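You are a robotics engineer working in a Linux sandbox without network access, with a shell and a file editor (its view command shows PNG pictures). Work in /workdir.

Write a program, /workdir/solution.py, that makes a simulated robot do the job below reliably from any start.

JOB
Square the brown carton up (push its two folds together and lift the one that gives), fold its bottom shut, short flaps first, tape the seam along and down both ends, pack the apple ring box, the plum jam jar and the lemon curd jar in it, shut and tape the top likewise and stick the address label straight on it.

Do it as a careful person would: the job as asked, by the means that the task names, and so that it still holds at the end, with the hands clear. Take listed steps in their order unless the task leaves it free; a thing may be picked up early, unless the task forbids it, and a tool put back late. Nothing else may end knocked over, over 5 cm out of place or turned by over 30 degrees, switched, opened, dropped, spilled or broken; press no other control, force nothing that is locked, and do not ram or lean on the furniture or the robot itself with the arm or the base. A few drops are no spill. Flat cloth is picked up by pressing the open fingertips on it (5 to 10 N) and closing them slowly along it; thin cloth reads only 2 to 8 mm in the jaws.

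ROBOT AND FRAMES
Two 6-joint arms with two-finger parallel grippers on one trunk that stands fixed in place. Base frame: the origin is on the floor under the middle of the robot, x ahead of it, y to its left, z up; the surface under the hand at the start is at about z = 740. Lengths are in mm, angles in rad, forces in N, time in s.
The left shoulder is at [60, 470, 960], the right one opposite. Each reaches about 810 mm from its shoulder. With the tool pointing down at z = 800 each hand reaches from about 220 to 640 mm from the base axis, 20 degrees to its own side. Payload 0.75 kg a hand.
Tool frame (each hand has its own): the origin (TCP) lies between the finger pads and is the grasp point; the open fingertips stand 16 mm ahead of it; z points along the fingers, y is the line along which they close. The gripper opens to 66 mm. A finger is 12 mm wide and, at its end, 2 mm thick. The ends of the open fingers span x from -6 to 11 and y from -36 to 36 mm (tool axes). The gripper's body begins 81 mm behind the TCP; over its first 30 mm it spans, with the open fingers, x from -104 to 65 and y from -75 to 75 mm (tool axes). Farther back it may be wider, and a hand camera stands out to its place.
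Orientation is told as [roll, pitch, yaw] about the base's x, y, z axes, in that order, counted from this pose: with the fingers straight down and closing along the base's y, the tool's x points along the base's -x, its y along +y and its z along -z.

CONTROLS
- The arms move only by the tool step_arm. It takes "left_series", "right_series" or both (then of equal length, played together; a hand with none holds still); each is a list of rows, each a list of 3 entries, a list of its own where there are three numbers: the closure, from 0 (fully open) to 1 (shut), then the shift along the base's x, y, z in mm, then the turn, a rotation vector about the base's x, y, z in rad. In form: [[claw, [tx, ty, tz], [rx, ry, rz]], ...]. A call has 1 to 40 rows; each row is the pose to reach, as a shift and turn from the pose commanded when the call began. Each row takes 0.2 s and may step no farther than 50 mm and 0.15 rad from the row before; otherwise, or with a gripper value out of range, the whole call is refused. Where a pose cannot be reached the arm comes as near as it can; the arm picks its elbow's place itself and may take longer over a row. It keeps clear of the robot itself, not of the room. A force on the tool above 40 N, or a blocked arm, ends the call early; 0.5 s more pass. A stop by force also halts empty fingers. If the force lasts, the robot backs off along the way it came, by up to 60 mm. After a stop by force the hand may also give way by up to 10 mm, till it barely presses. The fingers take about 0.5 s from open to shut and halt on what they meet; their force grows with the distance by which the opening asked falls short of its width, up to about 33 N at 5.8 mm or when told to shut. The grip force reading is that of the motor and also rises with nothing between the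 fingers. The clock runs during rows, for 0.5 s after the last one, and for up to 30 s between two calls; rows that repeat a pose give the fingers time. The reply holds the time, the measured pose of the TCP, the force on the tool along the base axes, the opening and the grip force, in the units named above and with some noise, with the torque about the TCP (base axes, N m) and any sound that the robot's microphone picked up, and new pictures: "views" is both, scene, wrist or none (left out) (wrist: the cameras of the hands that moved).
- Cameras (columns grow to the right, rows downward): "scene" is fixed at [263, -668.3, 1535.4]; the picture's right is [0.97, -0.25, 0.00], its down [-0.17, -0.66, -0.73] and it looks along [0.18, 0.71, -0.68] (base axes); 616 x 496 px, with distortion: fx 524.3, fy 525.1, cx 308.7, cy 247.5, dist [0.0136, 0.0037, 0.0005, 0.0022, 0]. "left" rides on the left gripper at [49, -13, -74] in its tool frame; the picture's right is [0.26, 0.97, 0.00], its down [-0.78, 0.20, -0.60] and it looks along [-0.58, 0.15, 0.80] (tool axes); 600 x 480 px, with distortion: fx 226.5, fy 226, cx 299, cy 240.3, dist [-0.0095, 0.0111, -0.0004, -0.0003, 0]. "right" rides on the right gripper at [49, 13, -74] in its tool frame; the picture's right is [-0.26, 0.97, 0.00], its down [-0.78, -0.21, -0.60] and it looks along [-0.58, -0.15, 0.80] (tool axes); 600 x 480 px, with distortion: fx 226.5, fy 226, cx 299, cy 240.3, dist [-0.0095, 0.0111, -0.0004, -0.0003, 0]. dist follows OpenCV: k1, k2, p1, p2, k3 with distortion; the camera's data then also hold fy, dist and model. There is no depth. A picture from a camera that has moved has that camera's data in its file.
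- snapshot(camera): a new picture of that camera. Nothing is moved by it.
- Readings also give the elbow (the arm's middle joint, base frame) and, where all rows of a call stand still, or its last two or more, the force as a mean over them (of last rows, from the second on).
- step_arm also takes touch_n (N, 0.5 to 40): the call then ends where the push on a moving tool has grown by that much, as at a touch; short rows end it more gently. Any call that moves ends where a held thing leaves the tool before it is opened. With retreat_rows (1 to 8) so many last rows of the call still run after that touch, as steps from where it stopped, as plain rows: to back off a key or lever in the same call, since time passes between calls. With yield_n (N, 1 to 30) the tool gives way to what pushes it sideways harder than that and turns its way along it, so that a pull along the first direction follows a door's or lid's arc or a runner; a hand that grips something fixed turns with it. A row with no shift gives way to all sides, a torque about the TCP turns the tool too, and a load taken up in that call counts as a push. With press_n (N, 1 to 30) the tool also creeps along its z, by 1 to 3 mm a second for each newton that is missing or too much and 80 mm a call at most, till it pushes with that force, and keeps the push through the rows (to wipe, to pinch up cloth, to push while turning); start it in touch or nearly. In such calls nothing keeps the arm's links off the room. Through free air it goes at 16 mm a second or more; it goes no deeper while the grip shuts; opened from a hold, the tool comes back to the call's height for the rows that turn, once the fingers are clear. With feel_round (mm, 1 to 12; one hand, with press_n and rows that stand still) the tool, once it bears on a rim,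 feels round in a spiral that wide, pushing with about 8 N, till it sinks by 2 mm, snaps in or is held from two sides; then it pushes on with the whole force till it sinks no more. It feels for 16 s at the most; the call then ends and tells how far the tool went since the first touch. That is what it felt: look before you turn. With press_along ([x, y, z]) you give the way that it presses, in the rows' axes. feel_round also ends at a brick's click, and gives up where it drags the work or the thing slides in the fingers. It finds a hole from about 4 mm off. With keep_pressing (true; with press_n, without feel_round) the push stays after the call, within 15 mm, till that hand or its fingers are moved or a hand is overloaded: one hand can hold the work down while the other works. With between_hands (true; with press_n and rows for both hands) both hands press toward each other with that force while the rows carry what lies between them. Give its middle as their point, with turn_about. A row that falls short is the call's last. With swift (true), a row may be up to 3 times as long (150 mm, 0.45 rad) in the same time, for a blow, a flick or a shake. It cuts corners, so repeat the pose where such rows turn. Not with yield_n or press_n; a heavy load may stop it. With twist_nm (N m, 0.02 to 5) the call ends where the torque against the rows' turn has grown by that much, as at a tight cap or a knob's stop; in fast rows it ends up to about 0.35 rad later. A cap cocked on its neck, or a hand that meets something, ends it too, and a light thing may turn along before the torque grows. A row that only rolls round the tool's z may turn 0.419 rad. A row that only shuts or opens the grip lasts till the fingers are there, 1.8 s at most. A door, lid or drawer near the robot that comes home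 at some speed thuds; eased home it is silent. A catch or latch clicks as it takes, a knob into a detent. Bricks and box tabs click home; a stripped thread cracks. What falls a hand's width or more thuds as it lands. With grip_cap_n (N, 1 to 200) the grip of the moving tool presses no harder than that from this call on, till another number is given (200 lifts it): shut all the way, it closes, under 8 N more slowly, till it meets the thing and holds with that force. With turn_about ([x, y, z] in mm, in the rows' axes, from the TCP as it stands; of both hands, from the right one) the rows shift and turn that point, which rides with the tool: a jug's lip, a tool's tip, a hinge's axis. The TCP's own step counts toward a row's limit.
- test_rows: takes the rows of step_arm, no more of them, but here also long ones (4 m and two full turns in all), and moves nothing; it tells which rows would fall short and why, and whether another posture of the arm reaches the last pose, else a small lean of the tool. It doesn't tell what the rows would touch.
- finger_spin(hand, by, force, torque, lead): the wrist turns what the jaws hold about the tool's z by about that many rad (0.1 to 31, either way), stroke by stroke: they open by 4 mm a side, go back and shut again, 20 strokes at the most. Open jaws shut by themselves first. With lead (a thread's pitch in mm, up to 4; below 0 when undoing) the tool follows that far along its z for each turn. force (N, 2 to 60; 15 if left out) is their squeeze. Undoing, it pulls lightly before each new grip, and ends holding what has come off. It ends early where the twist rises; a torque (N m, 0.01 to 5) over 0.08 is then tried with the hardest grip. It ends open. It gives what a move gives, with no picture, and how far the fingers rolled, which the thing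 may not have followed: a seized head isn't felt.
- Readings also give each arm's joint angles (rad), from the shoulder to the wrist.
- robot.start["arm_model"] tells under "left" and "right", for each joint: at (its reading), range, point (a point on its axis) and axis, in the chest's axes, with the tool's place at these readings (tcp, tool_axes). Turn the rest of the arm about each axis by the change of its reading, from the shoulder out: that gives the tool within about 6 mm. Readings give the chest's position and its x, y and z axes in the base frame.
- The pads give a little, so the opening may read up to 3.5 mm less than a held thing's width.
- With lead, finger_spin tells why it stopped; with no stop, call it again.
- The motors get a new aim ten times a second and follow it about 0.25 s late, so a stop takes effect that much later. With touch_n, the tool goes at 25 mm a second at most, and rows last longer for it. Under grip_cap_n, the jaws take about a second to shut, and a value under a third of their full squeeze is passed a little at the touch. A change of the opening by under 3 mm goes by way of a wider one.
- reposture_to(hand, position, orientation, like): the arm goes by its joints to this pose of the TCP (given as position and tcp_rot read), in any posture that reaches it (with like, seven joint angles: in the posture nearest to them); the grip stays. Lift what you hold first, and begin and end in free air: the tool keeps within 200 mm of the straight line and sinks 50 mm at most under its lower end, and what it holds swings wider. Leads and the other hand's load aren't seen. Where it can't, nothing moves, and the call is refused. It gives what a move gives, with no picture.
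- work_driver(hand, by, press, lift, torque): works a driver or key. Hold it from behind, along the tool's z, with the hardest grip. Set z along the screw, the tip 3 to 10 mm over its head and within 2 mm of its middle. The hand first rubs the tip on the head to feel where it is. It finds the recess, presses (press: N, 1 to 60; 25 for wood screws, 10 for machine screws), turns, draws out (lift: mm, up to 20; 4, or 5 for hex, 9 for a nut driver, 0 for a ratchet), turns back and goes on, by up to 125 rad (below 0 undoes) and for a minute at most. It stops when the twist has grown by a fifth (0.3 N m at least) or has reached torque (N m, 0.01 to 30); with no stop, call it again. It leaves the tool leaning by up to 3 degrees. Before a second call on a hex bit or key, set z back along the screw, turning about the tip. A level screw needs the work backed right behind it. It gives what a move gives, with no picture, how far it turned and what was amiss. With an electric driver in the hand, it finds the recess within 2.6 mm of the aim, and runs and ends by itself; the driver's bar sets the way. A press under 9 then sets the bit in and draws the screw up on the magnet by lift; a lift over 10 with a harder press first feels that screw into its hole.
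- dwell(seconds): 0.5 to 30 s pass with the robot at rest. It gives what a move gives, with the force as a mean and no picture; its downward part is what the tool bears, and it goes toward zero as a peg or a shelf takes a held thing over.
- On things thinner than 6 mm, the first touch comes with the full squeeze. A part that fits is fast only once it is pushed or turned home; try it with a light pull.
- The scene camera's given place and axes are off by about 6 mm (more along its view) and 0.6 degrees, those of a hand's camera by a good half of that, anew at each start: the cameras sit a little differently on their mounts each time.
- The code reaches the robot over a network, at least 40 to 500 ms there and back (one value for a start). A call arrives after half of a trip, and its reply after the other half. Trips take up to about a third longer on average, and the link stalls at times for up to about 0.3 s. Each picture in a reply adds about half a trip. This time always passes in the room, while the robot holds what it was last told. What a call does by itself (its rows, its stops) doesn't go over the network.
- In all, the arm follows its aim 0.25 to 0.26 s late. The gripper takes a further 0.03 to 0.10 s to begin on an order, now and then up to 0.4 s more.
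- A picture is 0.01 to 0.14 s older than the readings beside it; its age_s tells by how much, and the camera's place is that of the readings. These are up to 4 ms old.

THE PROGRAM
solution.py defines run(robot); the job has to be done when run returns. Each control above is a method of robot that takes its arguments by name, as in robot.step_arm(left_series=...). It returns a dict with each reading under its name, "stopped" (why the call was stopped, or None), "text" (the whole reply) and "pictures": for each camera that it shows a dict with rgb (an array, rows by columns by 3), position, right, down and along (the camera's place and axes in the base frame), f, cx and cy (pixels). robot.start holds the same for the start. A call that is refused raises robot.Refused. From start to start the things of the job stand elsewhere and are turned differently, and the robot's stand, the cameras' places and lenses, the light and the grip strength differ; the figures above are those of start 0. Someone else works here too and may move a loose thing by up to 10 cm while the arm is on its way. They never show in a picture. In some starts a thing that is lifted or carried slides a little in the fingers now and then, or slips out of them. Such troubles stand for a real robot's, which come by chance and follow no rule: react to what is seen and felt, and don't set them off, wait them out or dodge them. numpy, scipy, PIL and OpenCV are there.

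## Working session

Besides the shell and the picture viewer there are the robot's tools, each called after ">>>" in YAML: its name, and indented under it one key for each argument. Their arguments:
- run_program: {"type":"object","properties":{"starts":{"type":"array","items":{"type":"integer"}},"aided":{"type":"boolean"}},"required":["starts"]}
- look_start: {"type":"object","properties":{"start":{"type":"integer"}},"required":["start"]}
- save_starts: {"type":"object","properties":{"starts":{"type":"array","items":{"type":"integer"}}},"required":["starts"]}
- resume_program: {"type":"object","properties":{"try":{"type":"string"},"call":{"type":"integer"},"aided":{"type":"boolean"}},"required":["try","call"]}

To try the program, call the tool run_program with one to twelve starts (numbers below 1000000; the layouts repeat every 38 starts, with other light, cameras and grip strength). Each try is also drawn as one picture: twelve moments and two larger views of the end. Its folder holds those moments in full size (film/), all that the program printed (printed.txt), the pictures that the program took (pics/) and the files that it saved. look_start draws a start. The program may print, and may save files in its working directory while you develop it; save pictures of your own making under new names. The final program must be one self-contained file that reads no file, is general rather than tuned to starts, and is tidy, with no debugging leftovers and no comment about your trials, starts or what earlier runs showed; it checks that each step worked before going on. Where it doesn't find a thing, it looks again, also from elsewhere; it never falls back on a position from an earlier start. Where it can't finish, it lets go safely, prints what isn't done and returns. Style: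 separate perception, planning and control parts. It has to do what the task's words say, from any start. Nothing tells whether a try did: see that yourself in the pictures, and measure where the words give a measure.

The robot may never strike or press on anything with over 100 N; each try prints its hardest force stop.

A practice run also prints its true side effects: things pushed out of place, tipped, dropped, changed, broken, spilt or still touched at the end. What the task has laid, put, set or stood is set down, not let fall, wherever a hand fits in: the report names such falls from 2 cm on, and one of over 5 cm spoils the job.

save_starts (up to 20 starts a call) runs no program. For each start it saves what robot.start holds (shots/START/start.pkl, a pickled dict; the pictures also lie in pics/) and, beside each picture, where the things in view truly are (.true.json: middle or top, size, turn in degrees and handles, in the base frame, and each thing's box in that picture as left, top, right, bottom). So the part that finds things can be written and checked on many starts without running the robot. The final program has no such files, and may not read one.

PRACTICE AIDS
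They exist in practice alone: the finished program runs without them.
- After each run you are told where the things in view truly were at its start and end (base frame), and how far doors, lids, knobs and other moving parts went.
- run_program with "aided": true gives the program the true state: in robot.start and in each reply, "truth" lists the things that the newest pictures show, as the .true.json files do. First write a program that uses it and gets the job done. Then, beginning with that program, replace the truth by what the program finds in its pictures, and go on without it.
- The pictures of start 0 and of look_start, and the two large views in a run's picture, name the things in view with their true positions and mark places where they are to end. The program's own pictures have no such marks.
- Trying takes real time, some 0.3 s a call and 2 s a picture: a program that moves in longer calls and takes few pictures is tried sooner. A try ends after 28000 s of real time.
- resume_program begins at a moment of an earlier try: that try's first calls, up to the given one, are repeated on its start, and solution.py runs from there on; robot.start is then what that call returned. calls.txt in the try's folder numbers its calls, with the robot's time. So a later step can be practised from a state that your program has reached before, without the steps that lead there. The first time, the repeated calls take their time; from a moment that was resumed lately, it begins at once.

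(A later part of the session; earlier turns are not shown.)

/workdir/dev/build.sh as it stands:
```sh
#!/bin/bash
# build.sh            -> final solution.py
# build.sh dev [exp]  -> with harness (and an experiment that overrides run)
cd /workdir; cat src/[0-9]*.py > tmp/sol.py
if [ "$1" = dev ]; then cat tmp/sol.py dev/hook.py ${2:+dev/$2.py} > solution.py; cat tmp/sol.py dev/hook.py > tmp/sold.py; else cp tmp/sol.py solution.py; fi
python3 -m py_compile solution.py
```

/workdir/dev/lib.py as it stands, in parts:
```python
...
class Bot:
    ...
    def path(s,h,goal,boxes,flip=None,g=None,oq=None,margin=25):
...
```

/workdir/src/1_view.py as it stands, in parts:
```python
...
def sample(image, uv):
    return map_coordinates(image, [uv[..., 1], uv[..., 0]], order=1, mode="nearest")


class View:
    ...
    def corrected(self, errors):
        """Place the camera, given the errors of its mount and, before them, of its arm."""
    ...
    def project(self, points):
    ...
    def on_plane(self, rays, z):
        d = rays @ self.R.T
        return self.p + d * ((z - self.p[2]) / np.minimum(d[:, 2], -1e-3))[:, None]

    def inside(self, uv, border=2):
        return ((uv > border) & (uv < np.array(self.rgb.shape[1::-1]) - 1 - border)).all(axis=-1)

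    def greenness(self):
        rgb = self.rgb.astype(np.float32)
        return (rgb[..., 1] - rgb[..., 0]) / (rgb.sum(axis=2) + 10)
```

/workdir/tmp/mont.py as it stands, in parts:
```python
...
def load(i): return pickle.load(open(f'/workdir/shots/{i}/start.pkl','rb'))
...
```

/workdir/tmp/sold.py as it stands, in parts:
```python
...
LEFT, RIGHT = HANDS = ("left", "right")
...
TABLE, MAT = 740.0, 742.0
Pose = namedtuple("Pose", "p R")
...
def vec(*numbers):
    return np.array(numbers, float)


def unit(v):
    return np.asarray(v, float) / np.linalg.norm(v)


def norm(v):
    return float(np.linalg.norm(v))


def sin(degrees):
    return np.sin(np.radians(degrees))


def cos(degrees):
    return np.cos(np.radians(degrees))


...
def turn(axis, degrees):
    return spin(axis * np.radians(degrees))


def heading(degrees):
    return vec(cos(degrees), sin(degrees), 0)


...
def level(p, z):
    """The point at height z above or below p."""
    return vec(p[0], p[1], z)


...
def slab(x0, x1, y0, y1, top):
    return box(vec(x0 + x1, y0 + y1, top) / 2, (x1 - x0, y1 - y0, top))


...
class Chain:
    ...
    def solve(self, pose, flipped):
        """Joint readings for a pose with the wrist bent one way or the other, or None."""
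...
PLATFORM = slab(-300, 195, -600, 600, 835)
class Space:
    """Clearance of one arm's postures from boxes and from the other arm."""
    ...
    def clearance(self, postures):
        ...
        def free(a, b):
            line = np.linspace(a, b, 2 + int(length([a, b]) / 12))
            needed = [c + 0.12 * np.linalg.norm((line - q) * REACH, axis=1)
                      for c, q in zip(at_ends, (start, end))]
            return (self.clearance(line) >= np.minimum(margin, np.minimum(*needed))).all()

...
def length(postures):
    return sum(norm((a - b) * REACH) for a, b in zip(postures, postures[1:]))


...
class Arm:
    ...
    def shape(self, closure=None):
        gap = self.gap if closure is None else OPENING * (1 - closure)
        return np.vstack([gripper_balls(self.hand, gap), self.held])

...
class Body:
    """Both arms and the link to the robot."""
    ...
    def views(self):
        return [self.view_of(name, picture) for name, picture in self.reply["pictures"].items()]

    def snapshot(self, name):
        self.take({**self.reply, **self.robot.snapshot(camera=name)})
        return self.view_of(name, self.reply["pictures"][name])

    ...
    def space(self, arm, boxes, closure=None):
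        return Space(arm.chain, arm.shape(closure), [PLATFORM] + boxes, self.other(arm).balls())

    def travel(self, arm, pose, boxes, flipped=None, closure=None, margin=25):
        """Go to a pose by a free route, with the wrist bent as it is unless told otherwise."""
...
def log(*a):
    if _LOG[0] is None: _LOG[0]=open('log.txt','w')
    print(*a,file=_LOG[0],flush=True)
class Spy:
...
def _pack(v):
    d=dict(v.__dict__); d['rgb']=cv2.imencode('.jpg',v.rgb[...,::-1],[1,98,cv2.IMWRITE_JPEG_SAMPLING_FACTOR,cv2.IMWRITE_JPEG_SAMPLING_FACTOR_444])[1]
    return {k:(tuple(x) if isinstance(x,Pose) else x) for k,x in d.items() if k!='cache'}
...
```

```bash
cd /workdir
grep -h txt runs/055*/log.txt | cut -c1-220; grep -h -B1 -A1 txt runs/055_start3/log.txt | grep -v txt
```

```text
   txt #17 left hand out of reach, approached as far as the arm can: row 3 (row 3: the arm can't take that pose from this posture; short by 13.0 mm and 0.052 rad)
   txt #7 left hand out of reach, approached as far as the arm can: row 3 (row 3: the arm can't take that pose from this posture; short by 8.0 mm and 0.052 rad)
   txt #20 left hand out of reach, approached as far as the arm can: row 3 (row 3: the arm can't take that pose from this posture; short by 6.0 mm and 0.035 rad)
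rows [ 53.  17.  98.  58.  14. -47.] miss [-0.4 -0.2  2.9] err [ 0.  0.  0.  0. -0. -0.] 11.3
rows [ 32.  -3. 102. -59. -14. -57.] miss [2.6 1.4 0.4] err [ -3.  -2.   3.   3. -16.  -2.] 17.0
--
rows [  64.   -8.  109.   -8.   14. -105.] miss [1.6 0.8 0.2] err [-0.  0. -0. -0. -0. -0.] 57.7
rows [ 48.  29.  91.  60. -14. -74.] miss [ 0.9  0.3 -4.4] err [  0.  -0.  -0.   8. -14.  -8.] 64.7
```

```bash
cd /workdir/src
cat >> 1_view.py <<'E'

    def profiles(self, points, tangents, offsets):
        """Pixels of points on edges, the edges' normals and the colours along these."""
        uv = self.project(points)
        along = self.project(points + tangents) - uv
        along /= np.linalg.norm(along, axis=1, keepdims=True) + 1e-9
        across = along[:, ::-1] * (1, -1)
        across *= np.sign(((self.project(points + np.cross(tangents, Z)) - uv) * across)
                          .sum(axis=1, keepdims=True) + 1e-12)
        grid = uv[:, None] + offsets[:, None] * across[:, None]
        image = self.rgb.astype(np.float32)
        colours = sum(cv2.remap(image, np.float32(grid + k * along[:, None]), None, cv2.INTER_LINEAR)
                      for k in (-1.5, 0, 1.5)) / 3
        seen = self.inside(grid).all(axis=1) & ((points - self.p) @ self.R[:, 2] > 25)
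        return uv, across, colours, seen


def dotted(a, b, spacing=8):
    """Points along a line, each with the line's direction."""
    a, b = np.asarray(a, float), np.asarray(b, float)
    count = max(2, int(norm(b - a) / spacing))
    points = a + (np.arange(count)[:, None] + 0.5) / count * (b - a)
    return np.hstack([points, np.tile(unit(b - a), (count, 1))])


def peaks(scores, offsets):
    """Place and height of each row's highest score; no height where that is at an end."""
    best = scores.argmax(axis=1)
    i, row = np.clip(best, 1, scores.shape[1] - 2), np.arange(len(scores))
    before, at, after = scores[row, i - 1], scores[row, i], scores[row, i + 1]
    shift = np.clip(0.5 * (before - after) / np.minimum(before - 2 * at + after, -1e-6), -0.6, 0.6)
    return offsets[i] + shift * (offsets[1] - offsets[0]), np.where(best == i, at, 0)


MAT_HALF = vec(170, 210)
MAT_CORNERS = [vec(170 * a, 210 * b, MAT - 1) for a, b in ((-1, -1), (1, -1), (1, 1), (-1, 1))]
MAT_BORDER = np.vstack([dotted(MAT_CORNERS[i - 1], MAT_CORNERS[i]) for i in range(4)])
MAT_LINES = np.vstack([MAT_BORDER]
                      + [dotted((-153, y, MAT), (153, y, MAT)) for y in range(-175, 176, 50)]
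                      + [dotted((x, -193, MAT), (x, 193, MAT)) for x in range(-150, 151, 50)])
ARM_DOUBT = np.r_[np.radians([1, 0.6, 0.6, 2.5, 2.5, 2.5]), [3] * 3, [2.5] * 3, np.radians([0.35] * 3)]
SCENE_DOUBT = np.r_[[6] * 3, np.radians([0.6] * 3)]


def green_outline(view):
    """Rays to where green ends on a lighter ground, and the base axis that each edge faces."""
    green = cv2.GaussianBlur(view.greenness(), (0, 0), 1.5)
    mask = cv2.morphologyEx(np.uint8(green > 0.05), cv2.MORPH_OPEN, np.ones((4, 4)))
    uv = np.argwhere(mask > cv2.erode(mask, np.ones((3, 3))))[::3, ::-1].astype(float)
    uv = np.vstack([uv, [[0.0, 0.0]]])
    out = -np.stack([sample(g, uv) for g in np.gradient(green)[::-1]], axis=1)
    out *= 3 / (np.linalg.norm(out, axis=1, keepdims=True) + 1e-9)
    light = view.rgb.mean(axis=2)
    rays = view.rays(uv)
    points = view.on_plane(rays, MAT)
    along = (view.on_plane(view.rays(uv + out[:, ::-1] * (1, -1)), MAT) - points)[:, :2]
    facing = along[:, ::-1] * (1, -1) / (np.linalg.norm(along, axis=1, keepdims=True) + 1e-9)
    facing *= np.sign(((view.on_plane(view.rays(uv + out), MAT) - points)[:, :2] * facing)
                      .sum(axis=1, keepdims=True))
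    good = (view.inside(uv, 5) & (sample(green, uv - out) > 0.09) & (sample(green, uv + out) < -0.02)
            & (sample(light, uv + out) > sample(light, uv - out)) & (np.abs(facing).max(axis=1) > 0.95))
    return rays[good], np.round(facing[good])


def rough_mat(views):
    """Middle of the green mat, which lies square to the table."""
    green, votes, faces = [], [], []
    for view in views:
        uv = np.argwhere(view.greenness()[::4, ::4] > 0.1)[:, ::-1] * 4
        rays, facing = green_outline(view)
        if len(uv) and len(rays):
            green.append(view.on_plane(view.rays(uv), MAT)[:, :2])
            votes.append(view.on_plane(rays, MAT)[:, :2] - facing * MAT_HALF)
            faces.append(facing)
    if sum(map(len, votes)) < 40:
        return None
    green, votes, faces = np.vstack(green), np.vstack(votes), np.vstack(faces)
    trials, middle = np.arange(-600, 800, 4.0)[:, None], np.zeros(3)
    for axis in (0, 1):
        covered = (np.abs(green[:, axis] - trials) < MAT_HALF[axis] + 10).mean(axis=1)
        agreed = np.exp(-((votes[faces[:, axis] != 0, axis] - trials) / 12) ** 2).sum(axis=1)
        middle[axis] = trials[np.argmax(covered + 0.3 * agreed / (agreed.max() + 1)), 0]
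    return middle


def mat_marks(view, middle, reach):
    """Where the mat's border and grid show: model points, their pixels and their normals."""
    offsets = np.arange(-reach - 3, reach + 3.1, 0.5)
    uv, across, colours, seen = view.profiles(MAT_LINES[:, :3] + middle, MAT_LINES[:, 3:], offsets)
    green = (colours[..., 1] - colours[..., 0]) / (colours.sum(axis=2) + 10)
    light = np.log(colours.mean(axis=2) + 5)
    red = colours[..., 0] / (colours[..., 0].mean(axis=1, keepdims=True) + 5)
    border = (red[:, 8:-4] - red[:, 4:-8]) / 0.25 * ((green[:, :-12] > 0.07) & (green[:, 12:] < 0))
    line = ((light[:, 6:-6] - np.maximum(light[:, 2:-10], light[:, 10:-2])) / 0.05
            * ((green[:, :-12] > 0.07) & (green[:, 12:] > 0.07)))
    is_border = np.arange(len(uv))[:, None] < len(MAT_BORDER)
    shift, height = peaks(np.where(is_border, border, line), offsets[6:-6])
    good = seen & (height > 1)
    return MAT_LINES[good, :3], (uv + shift[:, None] * across)[good], across[good]


def calibrate(views, middle):
    """Fit the errors of arms and cameras, and the mat's place, to pictures of the mat.

    Returns the errors by camera, the mat's middle and each picture's count of fitting marks.
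    """
    parts = {"scene": slice(2, 8), LEFT: slice(8, 23), RIGHT: slice(23, 38)}
    doubt = np.r_[40, 40, SCENE_DOUBT, ARM_DOUBT, ARM_DOUBT]

    def place(x):
        for view in views:
            view.corrected((x * doubt)[parts[view.name]])
        return middle + np.r_[x[:2] * doubt[:2], 0]

    def improve(x, misses, noise):
        def cost(x):
            centre = place(x)
            miss = np.concatenate([misses(i, view, centre) for i, view in enumerate(views)]) / noise
            return np.r_[0.3 * miss / np.sqrt(np.sqrt(1 + miss ** 2) * (1 + np.abs(miss) / 4)), x]
        return least_squares(cost, x, diff_step=None, max_nfev=8).x

    def off_outline(i, view, centre):
        rays, facing = outlines[i]
        return ((view.on_plane(rays, MAT) - centre)[:, :2] * facing - np.abs(facing) * MAT_HALF).sum(axis=1)

    def off_marks(i, view, centre):
        points, uv, across = marks[i]
        return ((view.project(points + centre) - uv) * across).sum(axis=1)

    x = np.zeros(len(doubt))
    centre = place(x)
    found = [green_outline(view) for view in views]
    for gate in (90, 25, 8):
        outlines = found
        near = [np.abs(off_outline(i, view, centre)) < gate for i, view in enumerate(views)]
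        outlines = [(rays[k], facing[k]) for (rays, facing), k in zip(found, near)]
        x = improve(x, off_outline, gate / 6)
        centre = place(x)
    for reach in (4, 2):
        marks = [mat_marks(view, centre, reach) for view in views]
        x = improve(x, off_marks, reach / 8)
        centre = place(x)
    counts = [int((np.abs(off_marks(i, view, centre)) < 0.5).sum()) for i, view in enumerate(views)]
    return {name: (x * doubt)[part] for name, part in parts.items()}, centre, counts
E
cat > 4_plan.py <<'E'


# =============================================================================
# Planning: poses
# =============================================================================

EYE = vec(49, 0, -74)    # a hand's camera, tool frame


def viewpoint(eye, target, roll):
    """Pose that shows the target in the half of the picture that the fingers leave free."""
    z = unit(target - eye)
    y = unit(np.cross(heading(roll), z))
    R = np.column_stack([np.cross(y, z), y, z]) @ turn(Y, 10)
    return Pose(eye - R @ EYE, R)


def viewpoints(space, target, distance, tilts, sides=range(0, 360, 30), flipped=False):
    """Reachable, free postures that look at a target from several sides: (posture, pose)."""
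    found = []
    for tilt, side, roll in itertools.product(tilts, sides, range(0, 360, 30)):
        eye = target + distance * (heading(side) * sin(tilt) + Z * cos(tilt))
        pose = viewpoint(eye, target, roll)
        q = space.chain.solve(pose, flipped)
        if space.chain.room(q) > 0.12 and abs(q[4]) > 0.4:
            found.append((q, pose))
    clear = space.clearance(np.array([q for q, _ in found])) if found else []
    return [option for option, c in zip(found, clear) if c > 35]


def varied(options, start, count):
    """Some of the options (posture, pose) that differ the most, in a short order."""
    chosen = [min(options, key=lambda o: length([o[0], start]))]
    while len(chosen) < count:
        chosen.append(max(options, key=lambda o: min(norm((o[0] - c[0]) * (3, 3, 3, 1.2, 1.5, 0.7))
                                                     for c in chosen)))
    return min(itertools.permutations(chosen), key=lambda way: length([start] + [q for q, _ in way]))
E
cat > ../dev/x2.py <<'E'
def run(robot):
    r=Spy(robot); b=Body(r); V=b.views(); mat=rough_mat([v for v in V if v.name=='scene']); log('mat',mat); out=[]
    room=[slab(0,900,-900,600,830),slab(mat[0]+200,900,mat[1]-300,mat[1]+300,1005)]; L,R=b.arms.values()
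    def keep(v,tag): out.append((tag,_pack(v))); pickle.dump((out,r.T,mat),open('views.pkl','wb'))
    for v in V: keep(v,'start')
    def rest(a):
        t=level(mat+(vec(0,350,0) if a is L else vec(0,-340,0)),780)
        o=viewpoints(b.space(a,room),t,370,(12,25),(180,150,210)); q,p=min(o,key=lambda o:abs(o[1].R[0,0])*300+length([o[0],a.goal])*.2+abs(o[0][5])*40)
        b.travel(a,p,room,False,0); log('rest',np.degrees(q).round())
    rest(R); keep(b.snapshot(RIGHT),'rest')
    for a in (L,R):
        o=[x for d in(330,400) for x in viewpoints(b.space(a,room),level(mat,MAT),d,(8,25,42))]; log(a.hand,len(o))
        W=list(varied(o,a.goal,6)); E=[o[i] for i in np.random.default_rng(0).choice(len(o),2)]
        for k,(q,p) in enumerate(W+E):
            b.travel(a,p,room,False,0); keep(b.snapshot(a.hand),'cal' if k<6 else 'test'); log(np.degrees(q).round(),a.miss(),r.o['time'])
        rest(a); keep(b.snapshot(a.hand),'rest')
    keep(b.snapshot('scene'),'scene')
E
cd /workdir; dev/build.sh dev x2; python3 - <<'E'
import sys; sys.path[:0]=['/workdir/tmp']
from sold import *
class R: pass
for s in range(38):
    r=R(); r.start=pickle.load(open(f'shots/{s}/start.pkl','rb')); b=Body(r); V=b.views(); mat=rough_mat([v for v in V if v.name=='scene'])
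    room=[slab(0,900,-900,600,830),slab(mat[0]+200,900,mat[1]-300,mat[1]+300,1005)]
    sp=lambda a:Space(a.chain,a.shape(),room+[PLATFORM])
    print(s,mat[:2],rough_mat(V)[:2]-mat[:2],[(len([x for d in(330,400) for x in viewpoints(sp(a),level(mat,MAT),d,(8,25,42))]),len(viewpoints(sp(a),level(mat+vec(0,-345*a.chain.sign,0),780),370,(12,25),(180,150,210)))) for a in b.arms.values()],end=' | ' if s%2==0 else '\n')
E
```

```text
0 [ 448. -136.] [0. 0.] [(114, 69), (425, 67)] | 1 [ 384. -180.] [ 0. 16.] [(108, 69), (533, 70)]
2 [ 432. -200.] [-4.  4.] [(81, 67), (504, 70)] | 3 [ 440. -224.] [-8. 44.] [(61, 61), (522, 69)]
4 [ 432. -200.] [0. 8.] [(81, 67), (504, 70)] | 5 [ 432. -100.] [0. 8.] [(148, 68), (389, 69)]
6 [ 396. -252.] [0. 4.] [(58, 60), (583, 69)] | 7 [ 452. -296.] [0. 4.] [(32, 43), (567, 68)]
8 [ 440. -200.] [0. 4.] [(76, 65), (495, 70)] | 9 [ 428. -152.] [4. 4.] [(111, 70), (468, 69)]
10 [440. -92.] [ 4. -4.] [(149, 67), (363, 69)] | 11 [ 432. -200.] [20.  4.] [(81, 67), (504, 70)]
12 [ 484. -256.] [0. 4.] [(37, 48), (486, 68)] | 13 [ 436. -192.] [0. 4.] [(84, 67), (493, 70)]
14 [ 380. -144.] [0. 8.] [(136, 70), (503, 69)] | 15 [ 476. -248.] [0. 0.] [(41, 52), (492, 68)]
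16 [ 488. -248.] [0. 4.] [(37, 50), (481, 69)] | 17 [ 452. -200.] [0. 4.] [(72, 63), (484, 69)]
18 [ 500. -188.] [ 4. -4.] [(65, 60), (403, 70)] | 19 [ 440. -204.] [0. 4.] [(74, 64), (499, 69)]
20 [ 384. -208.] [ 4. -4.] [(90, 68), (567, 68)] | 21 [ 452. -156.] [-28.   0.] [(100, 69), (440, 69)]
22 [ 476. -148.] [ 0. -4.] [(95, 66), (402, 68)] | 23 [ 544. -284.] [ 0. -4.] [(20, 31), (429, 69)]
24 [380. -80.] [ 40. -12.] [(195, 68), (425, 70)] | 25 [ 500. -152.] [-4. 12.] [(89, 64), (362, 69)]
26 [ 400. -192.] [0. 0.] [(92, 69), (541, 70)] | 27 [444. -84.] [-8.  4.] [(152, 68), (352, 69)]
28 [ 428. -192.] [ 4. -8.] [(87, 67), (504, 70)] | 29 [ 428. -208.] [0. 4.] [(78, 63), (522, 68)]
30 [ 440. -248.] [ 0. -4.] [(47, 54), (534, 68)] | 31 [ 492. -200.] [ 0. 32.] [(58, 58), (428, 69)]
32 [ 464. -224.] [ 8. 20.] [(48, 57), (485, 69)] | 33 [ 444. -232.] [ 4. -4.] [(53, 58), (519, 69)]
34 [ 504. -152.] [-8. 20.] [(89, 63), (357, 69)] | 35 [ 484. -152.] [0. 0.] [(93, 65), (389, 69)]
36 [ 492. -148.] [0. 4.] [(92, 65), (365, 68)] | 37 [ 444. -212.] [0. 4.] [(68, 63), (500, 68)]
```

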